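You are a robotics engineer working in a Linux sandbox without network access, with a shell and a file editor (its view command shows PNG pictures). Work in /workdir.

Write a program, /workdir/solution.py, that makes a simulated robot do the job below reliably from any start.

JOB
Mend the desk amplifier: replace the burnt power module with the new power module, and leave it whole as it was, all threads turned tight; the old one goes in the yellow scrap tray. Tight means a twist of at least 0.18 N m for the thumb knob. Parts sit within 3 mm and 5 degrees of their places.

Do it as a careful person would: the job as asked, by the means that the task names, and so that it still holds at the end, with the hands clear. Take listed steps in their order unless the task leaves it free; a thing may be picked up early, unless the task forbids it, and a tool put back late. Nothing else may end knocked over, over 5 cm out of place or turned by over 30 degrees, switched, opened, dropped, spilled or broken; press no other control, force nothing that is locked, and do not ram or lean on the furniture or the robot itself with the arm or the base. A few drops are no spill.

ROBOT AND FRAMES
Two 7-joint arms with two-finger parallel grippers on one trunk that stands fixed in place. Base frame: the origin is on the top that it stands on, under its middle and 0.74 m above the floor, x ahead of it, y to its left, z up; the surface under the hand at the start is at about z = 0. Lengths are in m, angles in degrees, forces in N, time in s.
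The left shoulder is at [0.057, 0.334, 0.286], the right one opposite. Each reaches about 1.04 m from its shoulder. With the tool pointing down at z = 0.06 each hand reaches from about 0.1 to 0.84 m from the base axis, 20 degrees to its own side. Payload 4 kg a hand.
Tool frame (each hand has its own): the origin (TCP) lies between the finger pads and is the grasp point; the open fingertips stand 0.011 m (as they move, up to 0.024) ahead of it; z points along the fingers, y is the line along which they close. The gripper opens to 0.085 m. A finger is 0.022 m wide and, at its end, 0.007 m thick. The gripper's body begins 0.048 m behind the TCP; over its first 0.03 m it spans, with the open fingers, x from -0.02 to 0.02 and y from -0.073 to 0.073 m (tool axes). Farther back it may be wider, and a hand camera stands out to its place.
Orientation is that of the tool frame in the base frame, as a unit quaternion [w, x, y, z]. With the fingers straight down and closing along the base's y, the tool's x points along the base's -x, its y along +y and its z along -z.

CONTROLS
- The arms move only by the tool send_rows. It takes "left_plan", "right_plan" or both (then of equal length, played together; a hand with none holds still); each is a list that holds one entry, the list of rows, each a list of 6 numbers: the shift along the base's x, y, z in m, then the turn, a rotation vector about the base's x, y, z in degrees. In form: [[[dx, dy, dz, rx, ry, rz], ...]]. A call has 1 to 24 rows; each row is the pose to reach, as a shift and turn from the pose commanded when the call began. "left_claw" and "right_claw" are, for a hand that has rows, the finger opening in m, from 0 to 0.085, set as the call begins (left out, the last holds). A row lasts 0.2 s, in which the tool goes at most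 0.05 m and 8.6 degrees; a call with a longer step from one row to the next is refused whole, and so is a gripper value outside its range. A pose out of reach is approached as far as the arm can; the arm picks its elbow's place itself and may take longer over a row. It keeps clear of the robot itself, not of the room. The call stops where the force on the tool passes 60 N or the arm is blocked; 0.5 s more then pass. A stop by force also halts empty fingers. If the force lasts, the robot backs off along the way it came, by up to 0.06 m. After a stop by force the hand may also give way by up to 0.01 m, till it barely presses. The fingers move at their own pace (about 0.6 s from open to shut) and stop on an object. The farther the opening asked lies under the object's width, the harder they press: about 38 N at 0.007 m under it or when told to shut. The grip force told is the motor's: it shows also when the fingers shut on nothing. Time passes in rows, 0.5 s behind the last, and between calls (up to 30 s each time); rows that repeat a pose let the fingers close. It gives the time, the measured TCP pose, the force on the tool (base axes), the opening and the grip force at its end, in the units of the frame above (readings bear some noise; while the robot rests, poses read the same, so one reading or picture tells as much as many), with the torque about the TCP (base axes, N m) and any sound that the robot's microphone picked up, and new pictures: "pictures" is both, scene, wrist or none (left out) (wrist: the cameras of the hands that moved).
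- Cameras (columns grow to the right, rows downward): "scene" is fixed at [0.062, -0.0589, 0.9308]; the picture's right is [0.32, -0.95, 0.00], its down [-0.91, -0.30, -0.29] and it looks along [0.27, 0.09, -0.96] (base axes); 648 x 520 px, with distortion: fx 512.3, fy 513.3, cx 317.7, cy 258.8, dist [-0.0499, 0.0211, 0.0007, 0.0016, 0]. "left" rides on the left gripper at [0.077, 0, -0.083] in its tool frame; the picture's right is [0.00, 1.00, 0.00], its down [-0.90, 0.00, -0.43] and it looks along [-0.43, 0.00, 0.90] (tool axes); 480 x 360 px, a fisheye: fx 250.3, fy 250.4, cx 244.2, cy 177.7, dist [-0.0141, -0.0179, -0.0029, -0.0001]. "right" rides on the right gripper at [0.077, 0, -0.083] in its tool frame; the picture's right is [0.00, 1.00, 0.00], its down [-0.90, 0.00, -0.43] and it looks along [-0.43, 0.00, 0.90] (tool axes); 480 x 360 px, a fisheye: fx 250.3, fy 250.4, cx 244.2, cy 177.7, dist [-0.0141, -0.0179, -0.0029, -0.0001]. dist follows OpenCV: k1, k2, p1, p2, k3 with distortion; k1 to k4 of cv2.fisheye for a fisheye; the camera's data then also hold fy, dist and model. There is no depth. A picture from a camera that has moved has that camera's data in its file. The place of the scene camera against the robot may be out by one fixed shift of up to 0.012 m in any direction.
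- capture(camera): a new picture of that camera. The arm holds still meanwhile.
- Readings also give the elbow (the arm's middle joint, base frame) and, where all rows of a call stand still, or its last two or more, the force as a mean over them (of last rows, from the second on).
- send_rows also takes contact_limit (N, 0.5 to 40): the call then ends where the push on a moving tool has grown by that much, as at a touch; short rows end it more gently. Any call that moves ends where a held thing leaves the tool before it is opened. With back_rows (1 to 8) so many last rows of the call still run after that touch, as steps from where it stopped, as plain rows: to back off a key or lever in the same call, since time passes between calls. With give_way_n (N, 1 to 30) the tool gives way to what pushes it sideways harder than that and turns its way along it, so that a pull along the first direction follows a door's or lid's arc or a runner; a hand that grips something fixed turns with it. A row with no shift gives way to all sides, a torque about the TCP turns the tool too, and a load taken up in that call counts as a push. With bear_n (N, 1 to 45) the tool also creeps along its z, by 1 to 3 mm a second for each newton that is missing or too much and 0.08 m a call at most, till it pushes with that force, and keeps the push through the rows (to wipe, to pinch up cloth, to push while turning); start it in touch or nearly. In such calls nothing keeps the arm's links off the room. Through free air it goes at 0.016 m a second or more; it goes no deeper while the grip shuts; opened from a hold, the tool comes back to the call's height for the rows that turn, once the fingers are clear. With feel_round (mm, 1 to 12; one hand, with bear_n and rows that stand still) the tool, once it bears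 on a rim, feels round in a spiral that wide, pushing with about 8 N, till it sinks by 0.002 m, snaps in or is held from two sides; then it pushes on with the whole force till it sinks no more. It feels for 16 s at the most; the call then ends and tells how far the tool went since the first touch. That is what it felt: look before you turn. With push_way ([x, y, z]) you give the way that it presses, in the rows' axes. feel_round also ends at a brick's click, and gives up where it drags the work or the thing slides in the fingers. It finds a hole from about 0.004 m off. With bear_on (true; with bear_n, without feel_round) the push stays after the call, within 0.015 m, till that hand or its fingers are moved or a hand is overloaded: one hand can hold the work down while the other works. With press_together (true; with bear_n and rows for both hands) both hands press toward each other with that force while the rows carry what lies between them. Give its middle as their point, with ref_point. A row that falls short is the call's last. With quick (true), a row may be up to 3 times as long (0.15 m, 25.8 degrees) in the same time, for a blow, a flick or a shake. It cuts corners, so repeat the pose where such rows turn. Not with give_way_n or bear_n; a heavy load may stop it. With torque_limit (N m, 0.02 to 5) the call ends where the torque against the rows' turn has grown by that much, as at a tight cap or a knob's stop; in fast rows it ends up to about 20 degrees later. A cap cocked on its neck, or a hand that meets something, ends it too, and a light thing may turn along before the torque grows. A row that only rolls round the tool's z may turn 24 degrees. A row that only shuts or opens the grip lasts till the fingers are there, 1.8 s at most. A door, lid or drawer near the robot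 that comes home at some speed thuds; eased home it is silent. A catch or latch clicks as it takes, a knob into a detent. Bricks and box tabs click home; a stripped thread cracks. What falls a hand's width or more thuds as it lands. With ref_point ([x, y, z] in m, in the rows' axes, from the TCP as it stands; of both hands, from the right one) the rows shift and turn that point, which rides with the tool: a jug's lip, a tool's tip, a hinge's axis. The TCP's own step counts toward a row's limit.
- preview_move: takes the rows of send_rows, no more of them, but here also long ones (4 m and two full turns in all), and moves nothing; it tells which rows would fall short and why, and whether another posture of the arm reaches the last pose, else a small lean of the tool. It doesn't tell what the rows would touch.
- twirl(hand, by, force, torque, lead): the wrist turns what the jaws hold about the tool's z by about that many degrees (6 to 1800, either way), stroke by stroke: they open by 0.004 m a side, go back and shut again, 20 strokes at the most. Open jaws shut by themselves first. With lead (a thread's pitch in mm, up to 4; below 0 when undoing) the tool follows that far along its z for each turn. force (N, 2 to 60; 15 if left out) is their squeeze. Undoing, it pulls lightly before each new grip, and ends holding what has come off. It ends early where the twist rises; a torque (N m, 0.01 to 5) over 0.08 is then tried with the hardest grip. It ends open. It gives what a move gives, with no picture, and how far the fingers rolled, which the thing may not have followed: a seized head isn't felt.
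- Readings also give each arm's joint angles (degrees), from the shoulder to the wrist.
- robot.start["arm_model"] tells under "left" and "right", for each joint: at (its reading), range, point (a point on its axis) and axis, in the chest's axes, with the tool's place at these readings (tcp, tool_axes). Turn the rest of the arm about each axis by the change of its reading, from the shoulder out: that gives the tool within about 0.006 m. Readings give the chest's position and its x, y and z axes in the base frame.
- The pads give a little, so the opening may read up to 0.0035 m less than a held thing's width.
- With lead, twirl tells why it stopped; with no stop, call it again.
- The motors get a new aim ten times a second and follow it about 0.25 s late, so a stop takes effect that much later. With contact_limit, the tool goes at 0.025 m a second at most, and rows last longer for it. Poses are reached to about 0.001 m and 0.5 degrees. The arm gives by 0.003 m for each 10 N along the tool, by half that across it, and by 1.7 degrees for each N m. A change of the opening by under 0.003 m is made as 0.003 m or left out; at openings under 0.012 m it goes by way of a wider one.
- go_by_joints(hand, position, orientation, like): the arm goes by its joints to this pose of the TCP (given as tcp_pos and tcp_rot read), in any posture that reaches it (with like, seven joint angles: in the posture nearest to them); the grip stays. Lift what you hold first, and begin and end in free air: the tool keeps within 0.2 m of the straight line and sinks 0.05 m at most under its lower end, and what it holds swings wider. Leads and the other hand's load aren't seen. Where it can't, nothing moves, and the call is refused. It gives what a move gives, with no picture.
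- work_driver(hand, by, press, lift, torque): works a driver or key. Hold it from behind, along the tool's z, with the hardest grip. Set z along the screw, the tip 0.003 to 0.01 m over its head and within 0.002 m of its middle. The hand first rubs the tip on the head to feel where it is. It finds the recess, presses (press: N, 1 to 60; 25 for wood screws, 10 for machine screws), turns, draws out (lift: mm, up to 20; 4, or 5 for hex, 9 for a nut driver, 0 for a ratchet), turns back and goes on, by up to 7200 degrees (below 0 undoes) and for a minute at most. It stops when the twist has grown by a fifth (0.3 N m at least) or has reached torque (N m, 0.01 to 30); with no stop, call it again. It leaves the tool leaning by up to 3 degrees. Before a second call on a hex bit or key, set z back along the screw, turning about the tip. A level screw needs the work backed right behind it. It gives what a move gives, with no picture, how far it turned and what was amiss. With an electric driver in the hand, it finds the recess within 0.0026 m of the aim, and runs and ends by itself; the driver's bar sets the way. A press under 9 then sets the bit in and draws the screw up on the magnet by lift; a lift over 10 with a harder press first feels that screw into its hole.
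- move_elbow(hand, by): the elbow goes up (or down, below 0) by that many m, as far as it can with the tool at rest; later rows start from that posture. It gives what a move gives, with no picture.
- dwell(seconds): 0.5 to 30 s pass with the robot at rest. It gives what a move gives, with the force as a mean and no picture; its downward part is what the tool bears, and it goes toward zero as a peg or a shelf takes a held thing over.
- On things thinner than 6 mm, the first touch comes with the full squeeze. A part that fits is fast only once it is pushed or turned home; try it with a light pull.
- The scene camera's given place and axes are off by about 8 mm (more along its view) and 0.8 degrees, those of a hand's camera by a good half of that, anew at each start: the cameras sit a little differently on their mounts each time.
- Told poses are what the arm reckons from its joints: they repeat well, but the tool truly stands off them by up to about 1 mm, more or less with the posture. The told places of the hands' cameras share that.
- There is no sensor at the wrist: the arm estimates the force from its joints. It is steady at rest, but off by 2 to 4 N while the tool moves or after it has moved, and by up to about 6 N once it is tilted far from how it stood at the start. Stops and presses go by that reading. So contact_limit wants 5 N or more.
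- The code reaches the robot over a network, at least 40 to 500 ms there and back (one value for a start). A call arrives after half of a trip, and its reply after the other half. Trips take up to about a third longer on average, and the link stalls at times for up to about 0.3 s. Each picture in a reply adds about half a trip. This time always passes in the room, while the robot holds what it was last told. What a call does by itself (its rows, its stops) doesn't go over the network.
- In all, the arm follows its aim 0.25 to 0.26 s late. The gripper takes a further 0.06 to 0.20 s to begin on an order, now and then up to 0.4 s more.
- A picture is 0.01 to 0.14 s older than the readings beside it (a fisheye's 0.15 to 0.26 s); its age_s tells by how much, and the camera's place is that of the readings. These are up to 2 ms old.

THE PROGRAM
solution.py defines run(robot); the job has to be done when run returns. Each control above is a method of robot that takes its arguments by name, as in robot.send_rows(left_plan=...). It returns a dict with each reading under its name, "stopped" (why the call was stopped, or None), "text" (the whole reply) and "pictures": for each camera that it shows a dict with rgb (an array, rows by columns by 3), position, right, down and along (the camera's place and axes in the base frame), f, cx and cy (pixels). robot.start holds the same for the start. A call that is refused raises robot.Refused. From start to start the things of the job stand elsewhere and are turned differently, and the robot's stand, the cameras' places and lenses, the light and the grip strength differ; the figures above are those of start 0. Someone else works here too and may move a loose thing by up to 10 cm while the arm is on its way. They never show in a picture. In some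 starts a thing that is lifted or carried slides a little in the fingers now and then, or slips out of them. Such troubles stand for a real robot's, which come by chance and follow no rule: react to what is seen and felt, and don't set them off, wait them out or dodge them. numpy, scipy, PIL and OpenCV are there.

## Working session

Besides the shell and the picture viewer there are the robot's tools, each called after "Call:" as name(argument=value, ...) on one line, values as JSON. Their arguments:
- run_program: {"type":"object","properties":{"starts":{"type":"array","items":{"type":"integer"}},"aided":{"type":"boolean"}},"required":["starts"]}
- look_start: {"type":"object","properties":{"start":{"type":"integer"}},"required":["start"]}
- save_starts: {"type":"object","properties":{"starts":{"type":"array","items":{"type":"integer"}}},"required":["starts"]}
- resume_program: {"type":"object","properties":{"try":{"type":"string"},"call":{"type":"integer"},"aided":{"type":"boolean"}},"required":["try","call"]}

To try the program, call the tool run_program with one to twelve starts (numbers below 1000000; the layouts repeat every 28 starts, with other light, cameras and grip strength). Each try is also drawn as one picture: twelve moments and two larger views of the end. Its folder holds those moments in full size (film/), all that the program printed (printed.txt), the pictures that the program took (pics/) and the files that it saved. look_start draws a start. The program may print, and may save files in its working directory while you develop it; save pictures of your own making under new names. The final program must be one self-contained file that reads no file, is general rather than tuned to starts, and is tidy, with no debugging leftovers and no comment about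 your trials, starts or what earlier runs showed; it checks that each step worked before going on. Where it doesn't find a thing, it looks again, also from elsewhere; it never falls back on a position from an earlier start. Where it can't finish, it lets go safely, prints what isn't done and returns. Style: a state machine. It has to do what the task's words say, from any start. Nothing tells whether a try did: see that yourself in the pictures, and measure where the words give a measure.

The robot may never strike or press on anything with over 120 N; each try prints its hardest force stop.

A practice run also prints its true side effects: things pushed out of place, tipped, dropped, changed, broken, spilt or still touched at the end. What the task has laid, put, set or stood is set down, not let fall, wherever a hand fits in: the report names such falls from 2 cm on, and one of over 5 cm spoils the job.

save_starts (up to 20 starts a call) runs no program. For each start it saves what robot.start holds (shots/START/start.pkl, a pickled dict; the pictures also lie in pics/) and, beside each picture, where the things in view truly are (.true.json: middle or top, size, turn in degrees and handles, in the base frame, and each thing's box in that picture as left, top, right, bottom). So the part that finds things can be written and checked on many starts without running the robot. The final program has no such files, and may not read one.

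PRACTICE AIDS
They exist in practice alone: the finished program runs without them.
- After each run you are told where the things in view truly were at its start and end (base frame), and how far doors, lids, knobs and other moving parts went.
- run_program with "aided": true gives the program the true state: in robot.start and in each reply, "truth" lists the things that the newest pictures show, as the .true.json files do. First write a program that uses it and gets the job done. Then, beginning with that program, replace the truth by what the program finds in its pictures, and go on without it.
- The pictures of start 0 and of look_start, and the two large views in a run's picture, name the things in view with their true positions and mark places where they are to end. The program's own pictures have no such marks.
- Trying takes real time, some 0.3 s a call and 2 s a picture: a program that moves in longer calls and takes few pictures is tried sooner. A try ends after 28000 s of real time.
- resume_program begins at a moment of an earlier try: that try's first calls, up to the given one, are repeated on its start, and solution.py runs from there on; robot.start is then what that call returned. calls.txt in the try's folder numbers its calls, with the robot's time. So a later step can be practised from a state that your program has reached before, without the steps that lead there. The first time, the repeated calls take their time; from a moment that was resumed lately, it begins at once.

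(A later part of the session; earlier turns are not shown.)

View /workdir/tmp/m1.png

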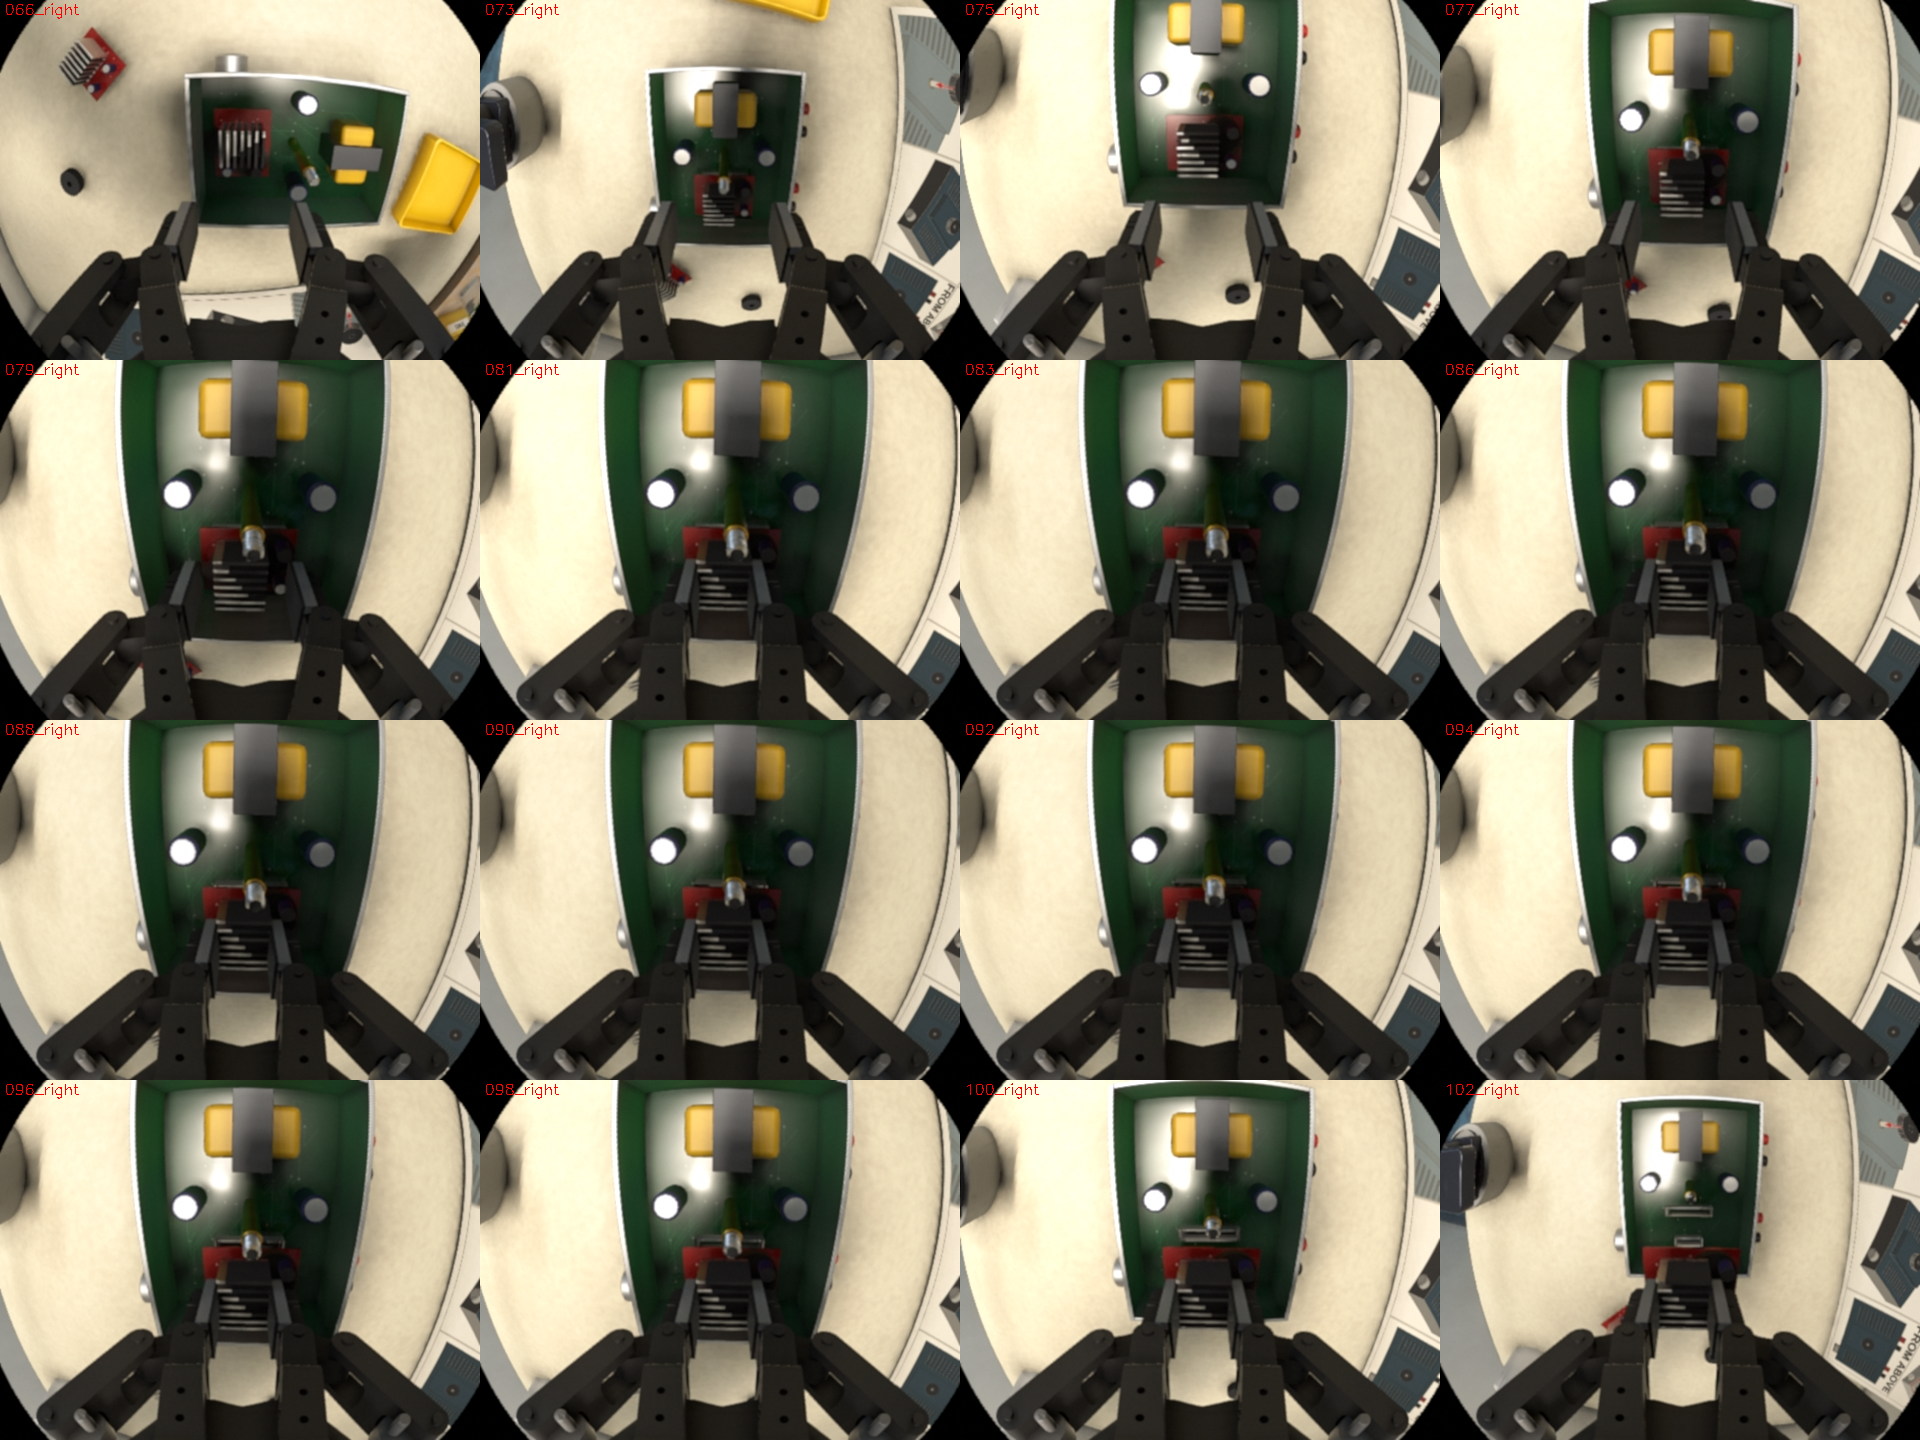

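View /workdir/tmp/m2.png

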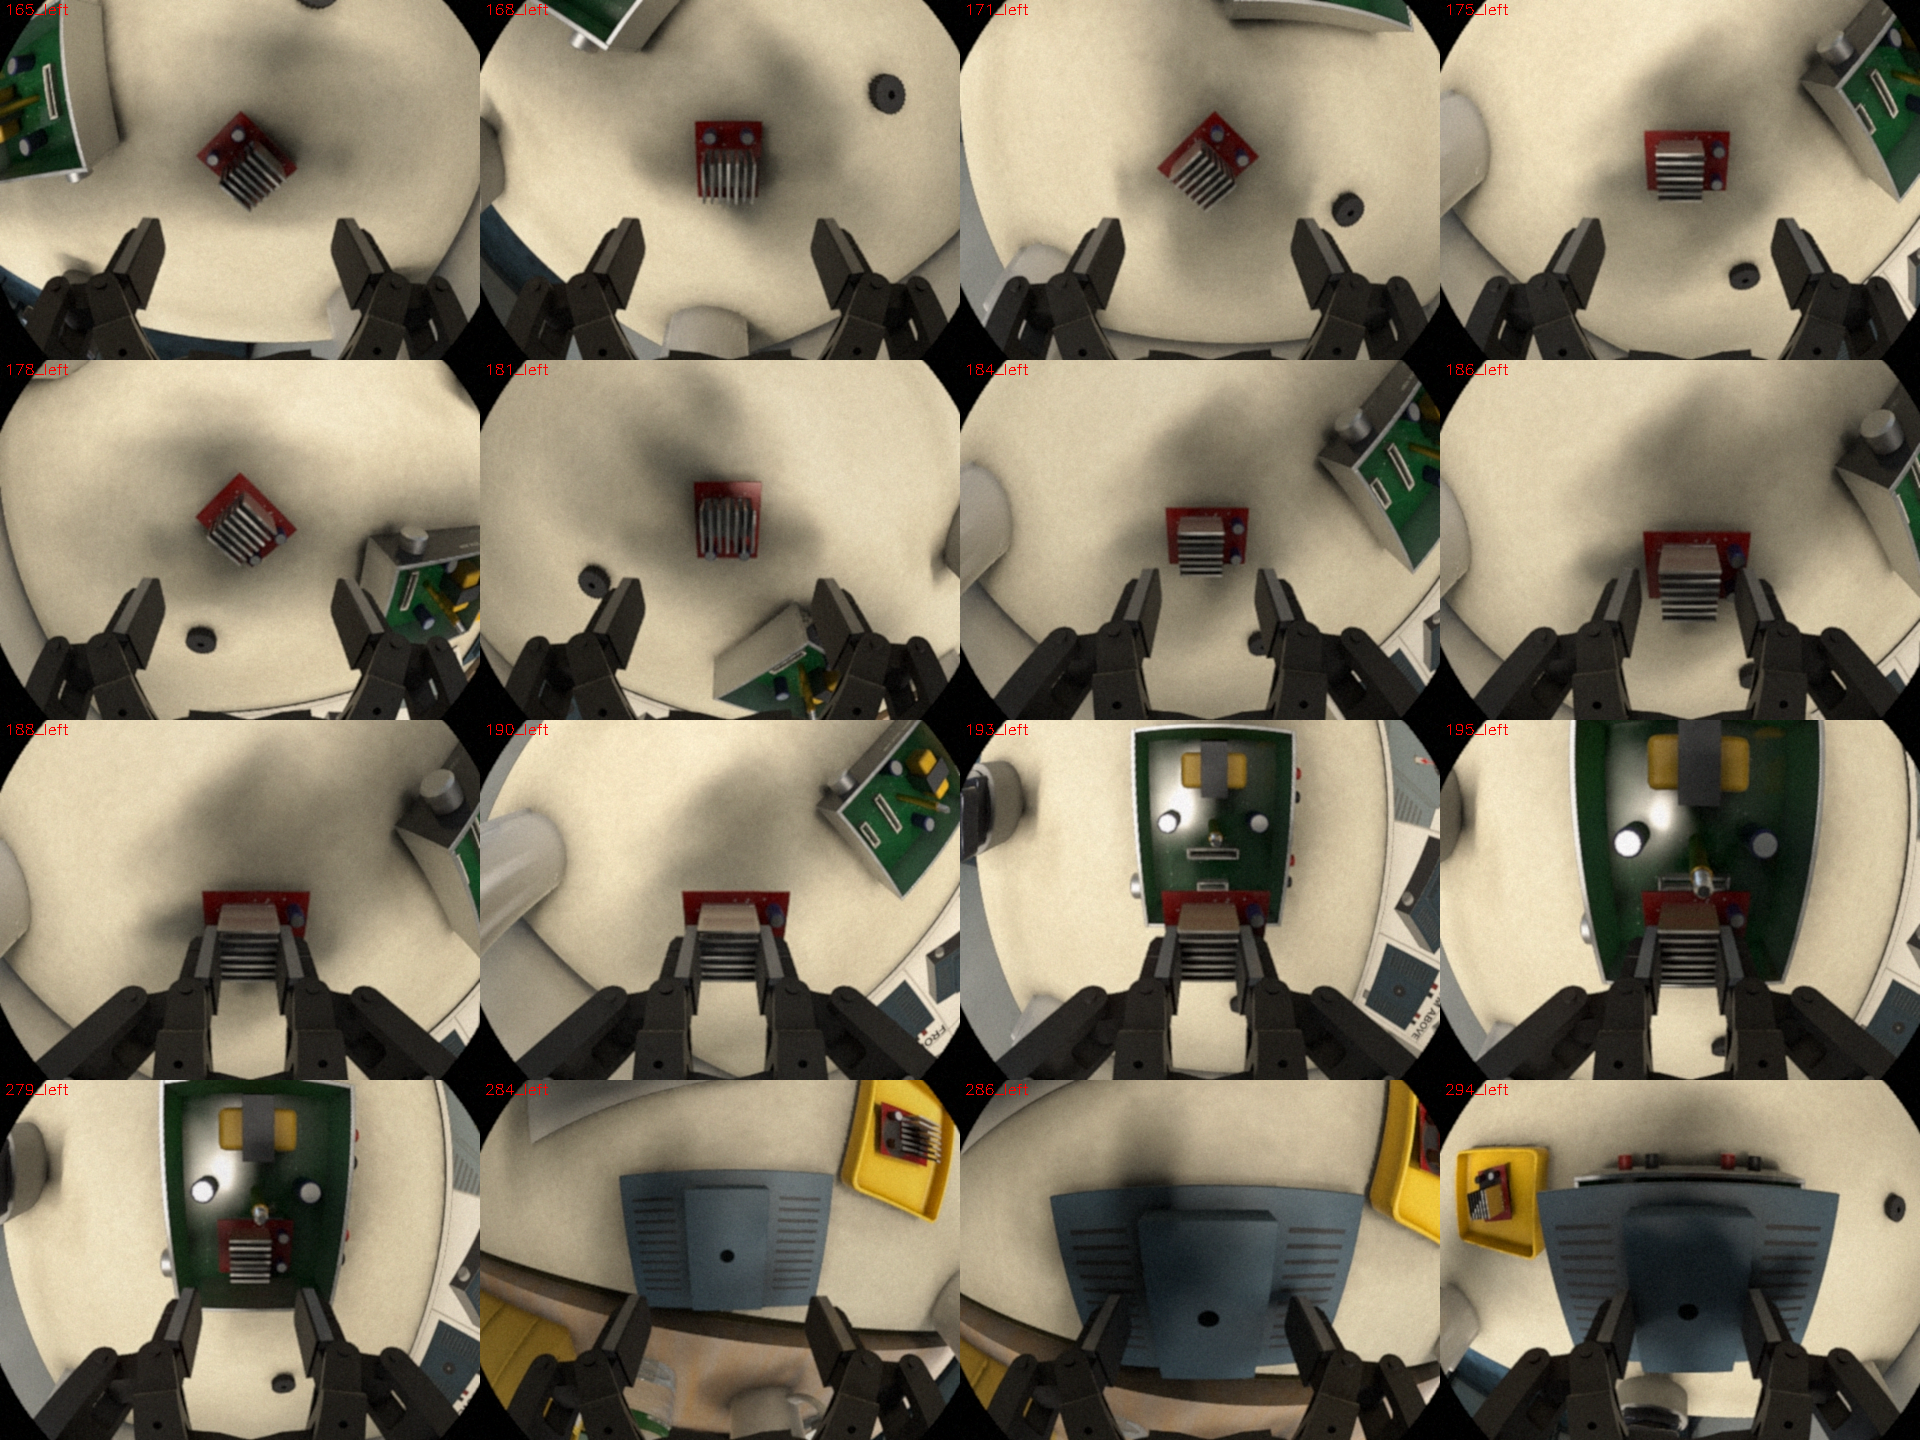

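```bash
cd /workdir; python3 - <<'E'
import cv2,numpy as np
ims=[]
for s in range(28):
    im=cv2.imread(f'shots/{s}/pics/000_scene.png'); im=cv2.resize(im,(320,256),interpolation=cv2.INTER_AREA); cv2.putText(im,str(s),(4,20),0,0.7,(0,0,255),2); ims.append(im)
ims+= [np.zeros_like(ims[0])]*2
cv2.imwrite('tmp/m1.png',np.vstack([np.hstack(ims[i:i+6]) for i in range(0,30,6)]))
E
python3 - <<'E'
import json,glob
for s in range(28):
    d={}
    for f in glob.glob(f'/workdir/shots/{s}/pics/*.true.json'):
        for t in json.load(open(f))['things']:
            d[t['name']]=t
    out=[]
    for n in ['amplifier case','new power module','yellow scrap tray','leaflet']:
        t=d.get(n)
        out.append('%-34s'%('%s %s'%(t['centre'][:2],t['yaw']) if t else '-'))
    print(s,*out, d['amplifier lid']['size'] if 'amplifier lid' in d else '', d['new power module']['size'] if 'new power module' in d else '')
E
```

```text
0 [0.247, 0.004] -78.0               [0.21, -0.174] -38.0               [0.25, 0.195] -90.0                [0.534, 0.03] -70.0                [0.15, 0.11, 0.026] [0.042, 0.054, 0.035]
1 [0.222, -0.041] -159.0             [0.235, -0.315] -95.0              [0.25, 0.195] -90.0                [0.463, -0.091] -86.0              [0.15, 0.11, 0.026] [0.042, 0.054, 0.035]
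2 [0.207, -0.037] -9.0               [0.066, -0.22] 94.0                [0.25, 0.195] -90.0                [0.463, -0.02] -98.0               [0.15, 0.11, 0.026] [0.042, 0.054, 0.035]
3 [0.198, -0.006] -67.0              [0.039, -0.147] -159.0             [0.2, 0.195] -90.0                 [0.466, -0.036] -75.0              [0.15, 0.11, 0.026] [0.042, 0.054, 0.035]
4 [0.22, -0.094] -57.0               [0.076, -0.2] 151.0                [0.25, 0.195] -90.0                [0.439, -0.07] -89.0               [0.15, 0.11, 0.026] [0.042, 0.054, 0.035]
5 [0.19, 0.019] -104.0               [0.219, -0.153] -98.0              [0.25, 0.195] -90.0                [0.468, -0.036] -75.0              [0.15, 0.11, 0.026] [0.042, 0.054, 0.035]
6 [0.215, 0.023] -91.0               [0.121, -0.137] -89.0              [0.25, 0.195] -90.0                [0.466, 0.087] -84.0               [0.15, 0.11, 0.026] [0.042, 0.054, 0.035]
7 [0.193, 0.08] 80.0                 [0.221, 0.289] 118.0               -                                  -                                  [0.15, 0.11, 0.026] [0.042, 0.054, 0.035]
8 [0.203, 0.017] -117.0              [0.247, -0.168] 34.0               [0.25, 0.195] -90.0                [0.494, 0.071] -111.0              [0.15, 0.11, 0.026] [0.042, 0.054, 0.035]
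9 [0.258, 0.008] -117.0              [0.093, -0.063] -165.0             [0.25, 0.195] -90.0                [0.502, 0.102] -82.0               [0.15, 0.11, 0.026] [0.042, 0.054, 0.035]
10 [0.206, 0.01] -126.0               [0.182, -0.135] 80.0               [0.25, 0.195] -90.0                [0.472, 0.041] -82.0               [0.15, 0.11, 0.026] [0.042, 0.054, 0.035]
11 [0.202, 0.028] -96.0               [0.23, -0.137] 130.0               [0.25, 0.195] -90.0                [0.503, -0.052] -87.0              [0.15, 0.11, 0.026] [0.042, 0.054, 0.035]
12 [0.178, -0.03] -131.0              [0.099, -0.184] -55.0              [0.25, 0.195] -90.0                [0.442, -0.134] -103.0             [0.15, 0.11, 0.026] [0.042, 0.054, 0.035]
13 [0.237, -0.029] -123.0             [0.178, -0.257] -136.0             [0.25, 0.195] -90.0                [0.528, 0.029] -79.0               [0.15, 0.11, 0.026] [0.042, 0.054, 0.035]
14 [0.181, 0.006] -80.0               [0.11, -0.228] 68.0                [0.25, 0.195] -90.0                [0.444, -0.107] -76.0              [0.15, 0.11, 0.026] [0.042, 0.054, 0.035]
15 [0.222, -0.077] -95.0              [0.116, 0.108] -44.0               [0.25, 0.195] -90.0                [0.479, 0.11] -80.0                [0.15, 0.11, 0.026] [0.042, 0.054, 0.035]
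16 [0.171, -0.026] -46.0              [0.255, -0.238] 133.0              [0.25, 0.195] -90.0                [0.487, 0.007] -89.0               [0.15, 0.11, 0.026] [0.042, 0.054, 0.035]
17 [0.22, -0.009] -60.0               [0.168, -0.254] -102.0             [0.25, 0.195] -90.0                [0.467, 0.006] -100.0              [0.15, 0.11, 0.026] [0.042, 0.054, 0.035]
18 [0.216, 0.021] -98.0               [0.068, -0.145] 84.0               [0.25, 0.195] -90.0                [0.53, 0.06] -105.0                [0.15, 0.11, 0.026] [0.042, 0.054, 0.035]
19 [0.196, -0.045] -51.0              [0.18, -0.282] 55.0                [0.25, 0.195] -90.0                [0.439, -0.127] -99.0              [0.15, 0.11, 0.026] [0.042, 0.054, 0.035]
20 [0.168, -0.03] 86.0                [0.041, 0.19] -111.0               -                                  -                                  [0.15, 0.11, 0.026] [0.042, 0.054, 0.035]
21 [0.215, -0.047] 77.0               [-0.002, 0.095] 103.0              -                                  -                                  [0.15, 0.11, 0.026] [0.042, 0.054, 0.035]
22 [0.22, 0.071] 60.0                 [0.071, 0.129] -2.0                -                                  -                                  [0.15, 0.11, 0.026] [0.042, 0.054, 0.035]
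23 [0.247, -0.012] -121.0             [0.171, -0.163] 96.0               [0.25, 0.195] -90.0                [0.501, -0.003] -90.0              [0.15, 0.11, 0.026] [0.042, 0.054, 0.035]
24 [0.245, -0.055] -102.0             [0.331, -0.239] 7.0                [0.25, 0.195] -90.0                [0.523, 0.017] -84.0               [0.15, 0.11, 0.026] [0.042, 0.054, 0.035]
25 [0.193, -0.02] -68.0               [0.17, -0.311] -96.0               [0.25, 0.195] -90.0                [0.471, 0.006] -75.0               [0.15, 0.11, 0.026] [0.042, 0.054, 0.035]
26 [0.155, -0.023] -13.0              [0.039, -0.164] 167.0              [0.25, 0.195] -90.0                [0.43, 0.011] -87.0                [0.15, 0.11, 0.026] [0.042, 0.054, 0.035]
27 [0.233, -0.016] -122.0             [0.23, -0.202] 170.0               [0.25, 0.195] -90.0                [0.494, 0.017] -81.0               [0.15, 0.11, 0.026] [0.042, 0.054, 0.035]
```

View /workdir/tmp/m1.png

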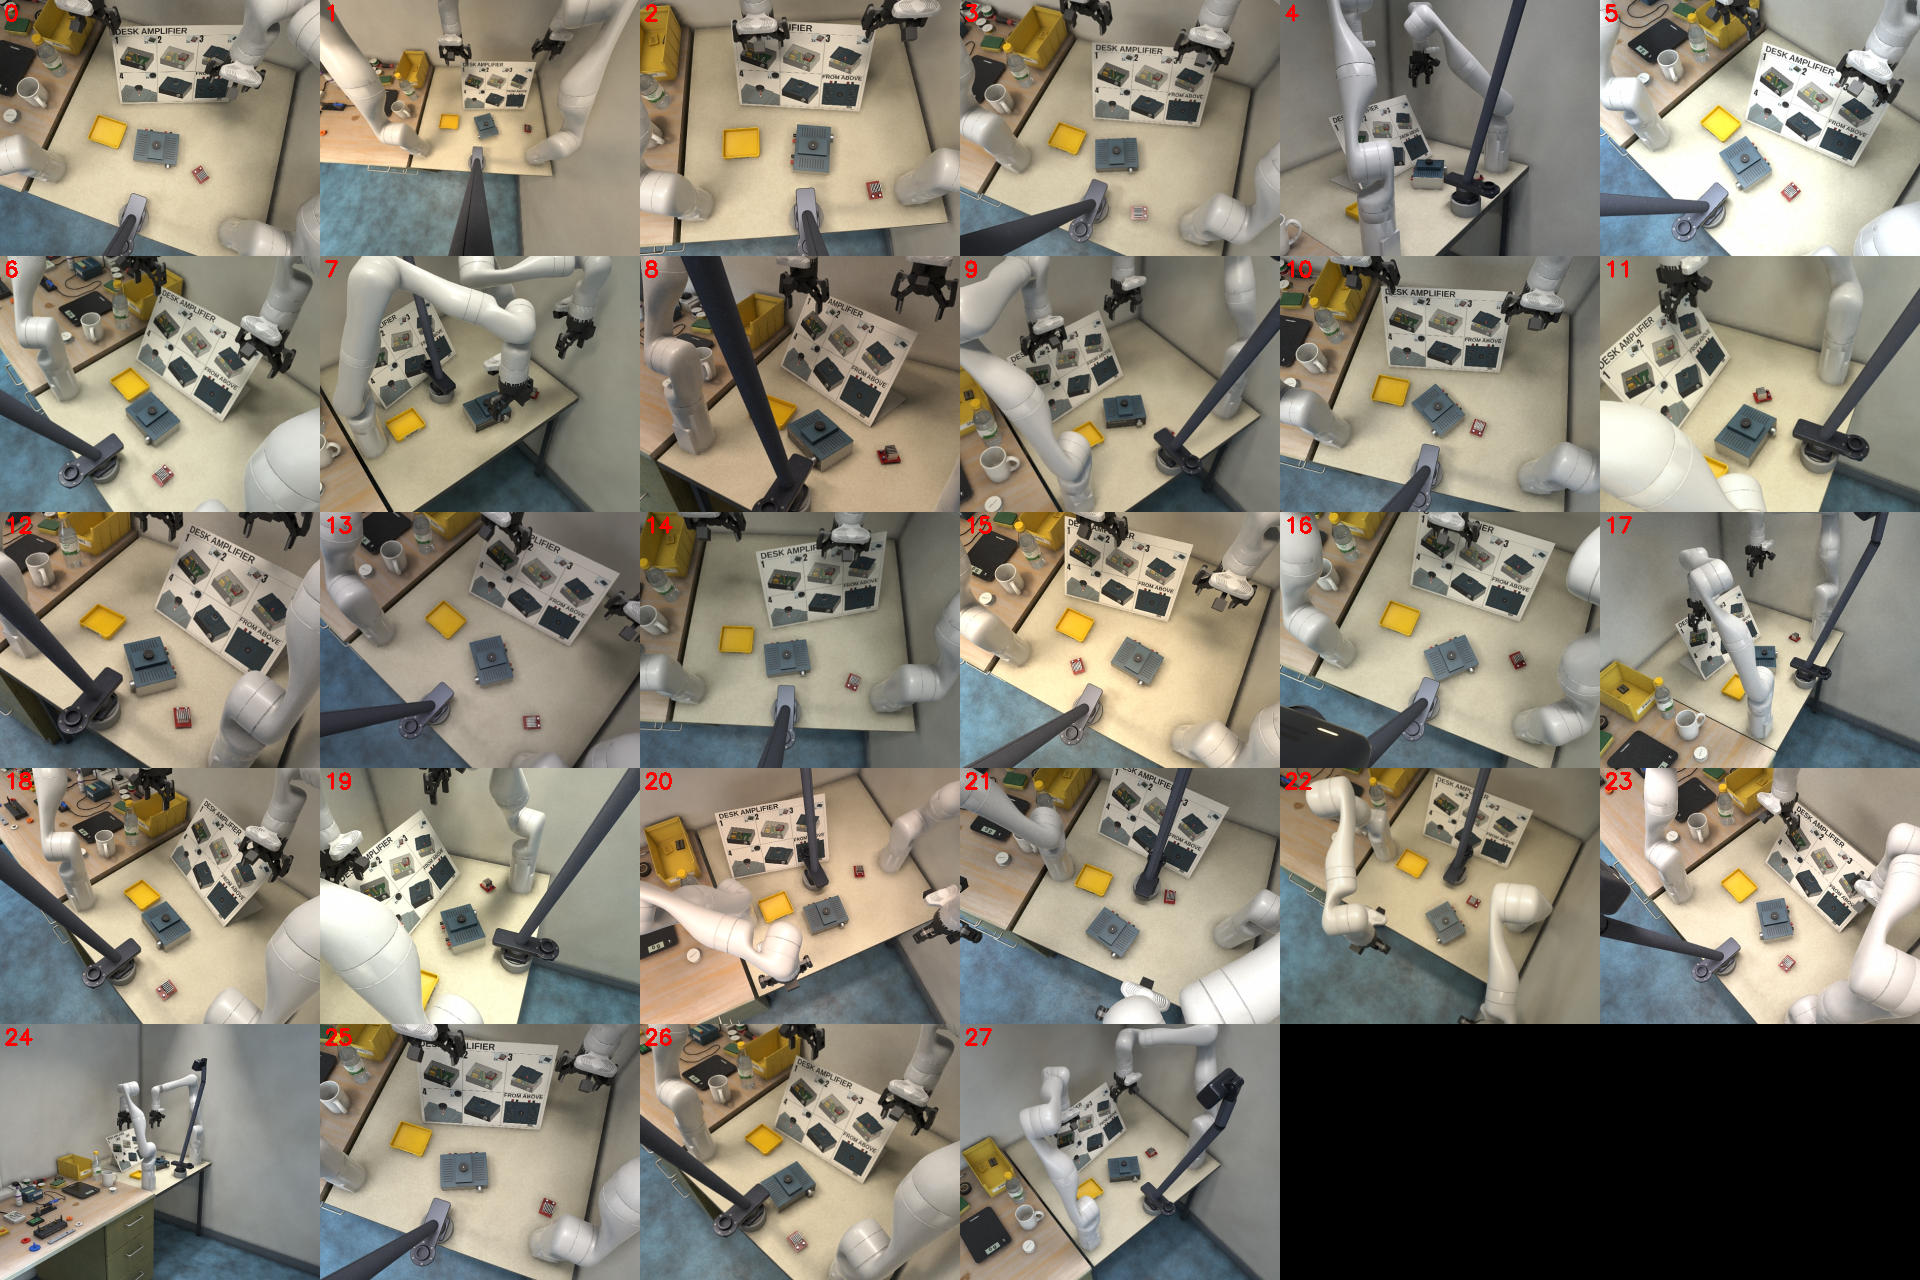

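```bash
cd /workdir; python3 - <<'E'
import pickle,numpy as np,glob
for f in sorted(glob.glob('runs/0*_start0/log.pkl')):
    L=pickle.load(open(f,'rb'))
    for i,(tag,r) in enumerate(L):
        if 'strokes' in r and not tag.startswith('snap'):
            p=L[i-1][1]
            h='left' if np.linalg.norm(np.array(r['left_tcp_pos'])[:2]-[0.247,0.004])<0.03 else 'right'
            print(f[5:8],h,'dt %.1f'%(r['clock']-p['clock']),'strokes',r['strokes'],'rolled',r['fingers rolled'],p[h+'_joint angles'],'->',r[h+'_joint angles'],r[h+'_elbow'],r['stopped'])
s=pickle.load(open('shots/0/start.pkl','rb'))
print(s.keys())
import pprint; pprint.pprint(s['arm_model'],width=200,compact=True)
print(s['text'][:1500])
E
cat runs/004_start0/calls.txt | head -30; ls -la --time-style=full-iso runs/004_start0 runs/005_start0 | head -30
```

```text
004 right dt 70.6 strokes 6 rolled -720.0 [34.1, 34.0, -37.7, 115.2, 31.8, 41.0, 100.4] -> [27.1, 37.2, -48.0, 115.4, 39.7, 44.3, 92.9] [0.2861, -0.2222, 0.6241] None
005 right dt -80.3 strokes 6 rolled -810.0 [-14.3, 29.6, -54.2, 128.7, 39.5, 39.6, 112.1] -> [16.3, 51.0, -71.6, 114.9, 57.8, 59.9, 166.5] [0.373, -0.249, 0.5559] None
005 right dt 68.1 strokes 5 rolled -720.0 [16.3, 51.0, -71.6, 114.9, 57.8, 59.9, 166.5] -> [15.3, 50.7, -73.3, 114.5, 57.1, 61.1, 166.8] [0.3729, -0.255, 0.5572] it has come off its thread and is still held
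015 left dt 62.9 strokes 6 rolled 920.0 [57.4, 26.7, -3.4, 117.5, 1.7, 35.6, 16.3] -> [17.0, 49.4, -69.5, 115.6, 56.0, 58.6, 163.1] [0.364, 0.247, 0.5639] None
015 left dt 71.5 strokes 6 rolled 900.0 [17.0, 49.4, -69.5, 115.6, 56.0, 58.6, 163.1] -> [17.6, 50.7, -70.5, 115.4, 57.6, 60.5, 161.2] [0.37, 0.242, 0.5571] None
015 left dt 40.7 strokes 4 rolled 330.0 [17.6, 50.7, -70.5, 115.4, 57.6, 60.5, 161.2] -> [22.8, 42.0, -57.3, 115.8, 47.9, 50.2, 111.7] [0.319, 0.2301, 0.6019] the twist at the wrist rose to the torque asked for
017 left dt 15.5 strokes 3 rolled -90.0 [22.7, 42.0, -57.4, 115.9, 47.9, 50.0, 111.7] -> [36.8, 32.1, -33.6, 116.8, 28.9, 39.2, 40.4] [0.2409, 0.2033, 0.644] None
017 left dt 12.7 strokes 2 rolled 28.0 [36.8, 32.1, -33.6, 116.8, 28.9, 39.2, 40.4] -> [30.3, 35.2, -43.5, 116.9, 37.3, 42.0, 68.5] [0.27, 0.216, 0.6321] the twist at the wrist rose to the torque asked for
017 left dt 7.5 strokes 2 rolled -90.0 [30.3, 35.2, -43.5, 116.9, 37.3, 42.0, 68.5] -> [46.8, 29.0, -19.0, 117.2, 16.3, 35.9, -1.0] [0.2029, 0.1858, 0.6551] None
017 left dt 16.3 strokes 3 rolled 122.0 [46.8, 29.0, -19.0, 117.2, 16.3, 35.9, -1.0] -> [32.6, 33.8, -40.2, 117.2, 35.0, 40.6, 57.8] [0.2582, 0.211, 0.6382] the twist at the wrist rose to the torque asked for
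017 left dt 7.8 strokes 2 rolled -90.0 [32.6, 33.8, -40.2, 117.2, 35.0, 40.6, 57.8] -> [49.4, 28.3, -15.6, 117.8, 14.0, 34.9, -11.5] [0.1931, 0.183, 0.6571] None
017 left dt 15.7 strokes 3 rolled 93.0 [49.4, 28.3, -15.6, 117.8, 14.0, 34.9, -11.5] -> [41.1, 30.4, -27.1, 117.3, 23.4, 37.0, 19.6] [0.2219, 0.196, 0.65] the twist at the wrist rose to the torque asked for
017 left dt 7.6 strokes 2 rolled -90.0 [41.1, 30.4, -27.1, 117.3, 23.4, 37.0, 19.6] -> [59.7, 27.3, -1.8, 117.8, 2.4, 34.5, -50.0] [0.1619, 0.1659, 0.6599] None
017 left dt 14.7 strokes 3 rolled 73.0 [59.7, 27.3, -1.8, 117.8, 2.4, 34.5, -50.0] -> [39.9, 30.9, -28.6, 117.0, 24.2, 37.6, 23.3] [0.228, 0.1979, 0.6489] the twist at the wrist rose to the torque asked for
017 left dt 15.0 strokes 3 rolled -90.0 [39.9, 30.9, -28.6, 117.0, 24.2, 37.6, 23.3] -> [58.2, 27.4, -3.5, 117.8, 3.3, 34.4, -45.8] [0.167, 0.169, 0.6599] None
017 left dt 14.1 strokes 3 rolled 61.0 [58.2, 27.4, -3.5, 117.8, 3.3, 34.4, -45.8] -> [43.3, 29.7, -23.3, 117.3, 19.3, 36.2, 8.1] [0.2139, 0.1929, 0.6521] the twist at the wrist rose to the torque asked for
017 left dt 7.5 strokes 2 rolled -90.0 [43.3, 29.7, -23.3, 117.3, 19.3, 36.2, 8.1] -> [61.9, 27.3, 1.9, 117.8, -1.6, 34.6, -61.1] [0.1559, 0.1621, 0.6598] None
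017 left dt 14.5 strokes 3 rolled 73.0 [61.9, 27.3, 1.9, 117.8, -1.6, 34.6, -61.1] -> [42.1, 30.0, -24.8, 117.3, 20.3, 36.3, 11.7] [0.2181, 0.1951, 0.6519] the twist at the wrist rose to the torque asked for
017 left dt 15.3 strokes 3 rolled -90.0 [42.1, 30.0, -24.8, 117.3, 20.3, 36.3, 11.7] -> [60.7, 27.4, 0.4, 117.7, -0.5, 34.6, -56.9] [0.1589, 0.164, 0.6599] None
017 left dt 14.2 strokes 3 rolled 73.0 [60.7, 27.4, 0.4, 117.7, -0.5, 34.6, -56.9] -> [40.6, 30.5, -26.9, 117.1, 21.9, 36.9, 17.3] [0.224, 0.1971, 0.65] the twist at the wrist rose to the torque asked for
017 left dt 15.0 strokes 3 rolled -90.0 [40.6, 30.5, -26.9, 117.1, 21.9, 36.9, 17.3] -> [59.1, 27.4, -1.7, 117.8, 1.0, 34.5, -51.5] [0.164, 0.167, 0.659] None
017 left dt 14.9 strokes 3 rolled 73.0 [59.1, 27.4, -1.7, 117.8, 1.0, 34.5, -51.5] -> [39.4, 31.0, -28.8, 116.8, 23.5, 37.7, 22.6] [0.2289, 0.1993, 0.6481] the twist at the wrist rose to the torque asked for
017 left dt 15.9 strokes 3 rolled -90.0 [39.4, 31.0, -28.8, 116.8, 23.5, 37.7, 22.6] -> [57.7, 27.6, -3.5, 117.5, 2.6, 34.8, -46.5] [0.1679, 0.1692, 0.659] None
017 left dt 14.4 strokes 3 rolled 73.0 [57.7, 27.6, -3.5, 117.5, 2.6, 34.8, -46.5] -> [39.5, 31.1, -29.0, 116.6, 23.9, 38.0, 23.2] [0.23, 0.1979, 0.648] the twist at the wrist rose to the torque asked for
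017 left dt 15.4 strokes 3 rolled -90.0 [39.5, 31.1, -29.0, 116.6, 23.9, 38.0, 23.2] -> [57.5, 27.6, -3.9, 117.4, 3.0, 35.0, -45.6] [0.1692, 0.1691, 0.659] None
017 left dt 14.5 strokes 3 rolled 73.0 [57.5, 27.6, -3.9, 117.4, 3.0, 35.0, -45.6] -> [38.1, 31.6, -31.1, 116.7, 25.8, 38.4, 29.0] [0.235, 0.201, 0.6461] the twist at the wrist rose to the torque asked for
dict_keys(['stopped', 'text', 'clock', 'left_tcp_pos', 'left_tcp_rot', 'left_force', 'left_ft_torque', 'left_gripper_width', 'left_gripper_force', 'left_joint angles', 'left_elbow', 'right_tcp_pos', 'right_tcp_rot', 'right_force', 'right_ft_torque', 'right_gripper_width', 'right_gripper_force', 'right_joint angles', 'right_elbow', 'chest position', 'chest axes', 'pictures', 'arm_model'])
{'left': {'at': [-35.58, 34.41, -75.92, 87.18, 33.43, 84.41, 138.84],
          'axis': [[0.0, 0.0, -1.0], [-0.5819, 0.8133, 0.0], [0.4595, 0.3288, 0.825], [0.5093, 0.6635, -0.5481], [0.7493, -0.6551, -0.0967], [0.6582, 0.7529, 0.0002], [0.0006, -0.0002, -1.0]],
          'point': [[0.06, 0.33, -0.1283], [0.0569, 0.3344, 0.0], [0.1498, 0.4087, 0.1736], [0.2433, 0.4737, 0.3507], [0.3962, 0.3329, 0.334], [0.4755, 0.2634, 0.3238], [0.4755, 0.2632, 0.1563]],
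          'range': [[-175.0, 175.0], [-126.0, 126.0], [-175.0, 175.0], [2.0, 145.0], [-175.0, 175.0], [-117.0, 117.0], [-175.0, 175.0]],
          'slides': [False, False, False, False, False, False, False],
          'tcp': [0.4756, 0.2632, 0.0143],
          'tool_axes': [[-1.0, -0.0001, -0.0006], [-0.0001, 1.0, -0.0002], [0.0006, -0.0002, -1.0]]},
 'right': {'at': [0.22, 21.16, -36.72, 90.85, 13.08, 72.35, 141.03],
           'axis': [[0.0, 0.0, 1.0], [-0.0039, 1.0, 0.0], [-0.361, -0.0014, -0.9326], [-0.5607, 0.7994, 0.2159], [-0.7397, -0.6007, 0.3032], [-0.6304, 0.7763, 0.0001], [0.0001, -0.0001, 1.0]],
           'point': [[0.06, -0.33, -0.1283], [0.06, -0.3354, 0.0], [0.136, -0.3415, 0.1962], [0.2084, -0.3361, 0.3938], [0.359, -0.2058, 0.332], [0.4372, -0.142, 0.2998], [0.4371, -0.1418, 0.1324]],
           'range': [[-175.0, 175.0], [-126.0, 126.0], [-175.0, 175.0], [2.0, 145.0], [-175.0, 175.0], [-117.0, 117.0], [-175.0, 175.0]],
           'slides': [False, False, False, False, False, False, False],
           'tcp': [0.4371, -0.1418, -0.0097],
           'tool_axes': [[-1.0, -0.0019, 0.0001], [-0.0019, 1.0, 0.0001], [-0.0001, 0.0001, -1.0]]}}
clock: 0.0
left_tcp_pos: [0.4756, 0.2633, 0.3001]
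left_tcp_rot: [0.0, 0.0, 1.0, 0.0]
left_force: [0.0, 0.0, 0.0]
left_ft_torque: [0.0, 0.0, 0.0]
left_gripper_width: 0.0853
left_gripper_force: 0.0
left_joint angles: [-35.6, 34.4, -75.9, 87.2, 33.4, 84.4, 138.8]
left_elbow: [0.2429, 0.4739, 0.6362]
right_tcp_pos: [0.437, -0.1419, 0.2762]
right_tcp_rot: [0.0, -0.001, 1.0, 0.0]
right_force: [0.0, 0.0, 0.0]
right_ft_torque: [0.0, 0.0, 0.0]
right_gripper_width: 0.0853
right_gripper_force: 0.1
right_joint angles: [0.2, 21.2, -36.7, 90.9, 13.1, 72.3, 141.0]
right_elbow: [0.2081, -0.3362, 0.68]
chest position: [-0.0, 0.0003, 0.2858]
chest axes: [[1.0, 0.0, 0.0], [0.0, 1.0, 0.0], [0.0, 0.0, 1.0]]
1 2.1 s send_rows
2 3.7 s send_rows
3 3.7 s capture
4 5.0 s send_rows
5 5.1 s capture
6 6.4 s send_rows
7 6.5 s capture
8 7.5 s send_rows
9 7.6 s capture
10 9.4 s send_rows
11 9.5 s capture
12 9.6 s capture
13 80.0 s twirl
14 80.1 s capture
runs/004_start0:
total 5168
drwxr-xr-x  4 agent agent    4096 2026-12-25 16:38:46.493909909 +0000 .
drwxr-xr-x 17 agent agent    4096 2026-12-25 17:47:13.609734449 +0000 ..
-rw-r--r--  1 agent agent     241 1970-01-01 00:00:00.000000000 +0000 calls.txt
drwxr-xr-x  2 agent agent    4096 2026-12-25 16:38:46.485909909 +0000 film
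-rw-r--r--  1 agent agent 1093802 1970-01-01 00:00:00.000000000 +0000 film.png
-rw-r--r--  1 agent agent 4164856 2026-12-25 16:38:31.638280908 +0000 log.pkl
drwxr-xr-x  2 agent agent    4096 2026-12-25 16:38:31.630044540 +0000 pics
-rw-r--r--  1 agent agent    1705 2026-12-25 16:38:30.394508461 +0000 printed.txt
-rw-r--r--  1 agent agent    3833 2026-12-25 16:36:46.481558441 +0000 solution.py

runs/005_start0:
total 5280
drwxr-xr-x  4 agent agent    4096 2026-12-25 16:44:06.217896250 +0000 .
drwxr-xr-x 17 agent agent    4096 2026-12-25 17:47:13.609734449 +0000 ..
-rw-r--r--  1 agent agent     556 1970-01-01 00:00:00.000000000 +0000 calls.txt
drwxr-xr-x  2 agent agent    4096 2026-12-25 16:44:06.209896250 +0000 film
-rw-r--r--  1 agent agent 1170436 1970-01-01 00:00:00.000000000 +0000 film.png
-rw-r--r--  1 agent agent 4202564 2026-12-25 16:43:47.321897057 +0000 log.pkl
drwxr-xr-x  2 agent agent    4096 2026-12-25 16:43:47.313433533 +0000 pics
-rw-r--r--  1 agent agent    3676 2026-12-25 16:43:47.317897057 +0000 printed.txt
-rw-r--r--  1 agent agent    3977 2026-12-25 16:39:31.441781241 +0000 solution.py
```

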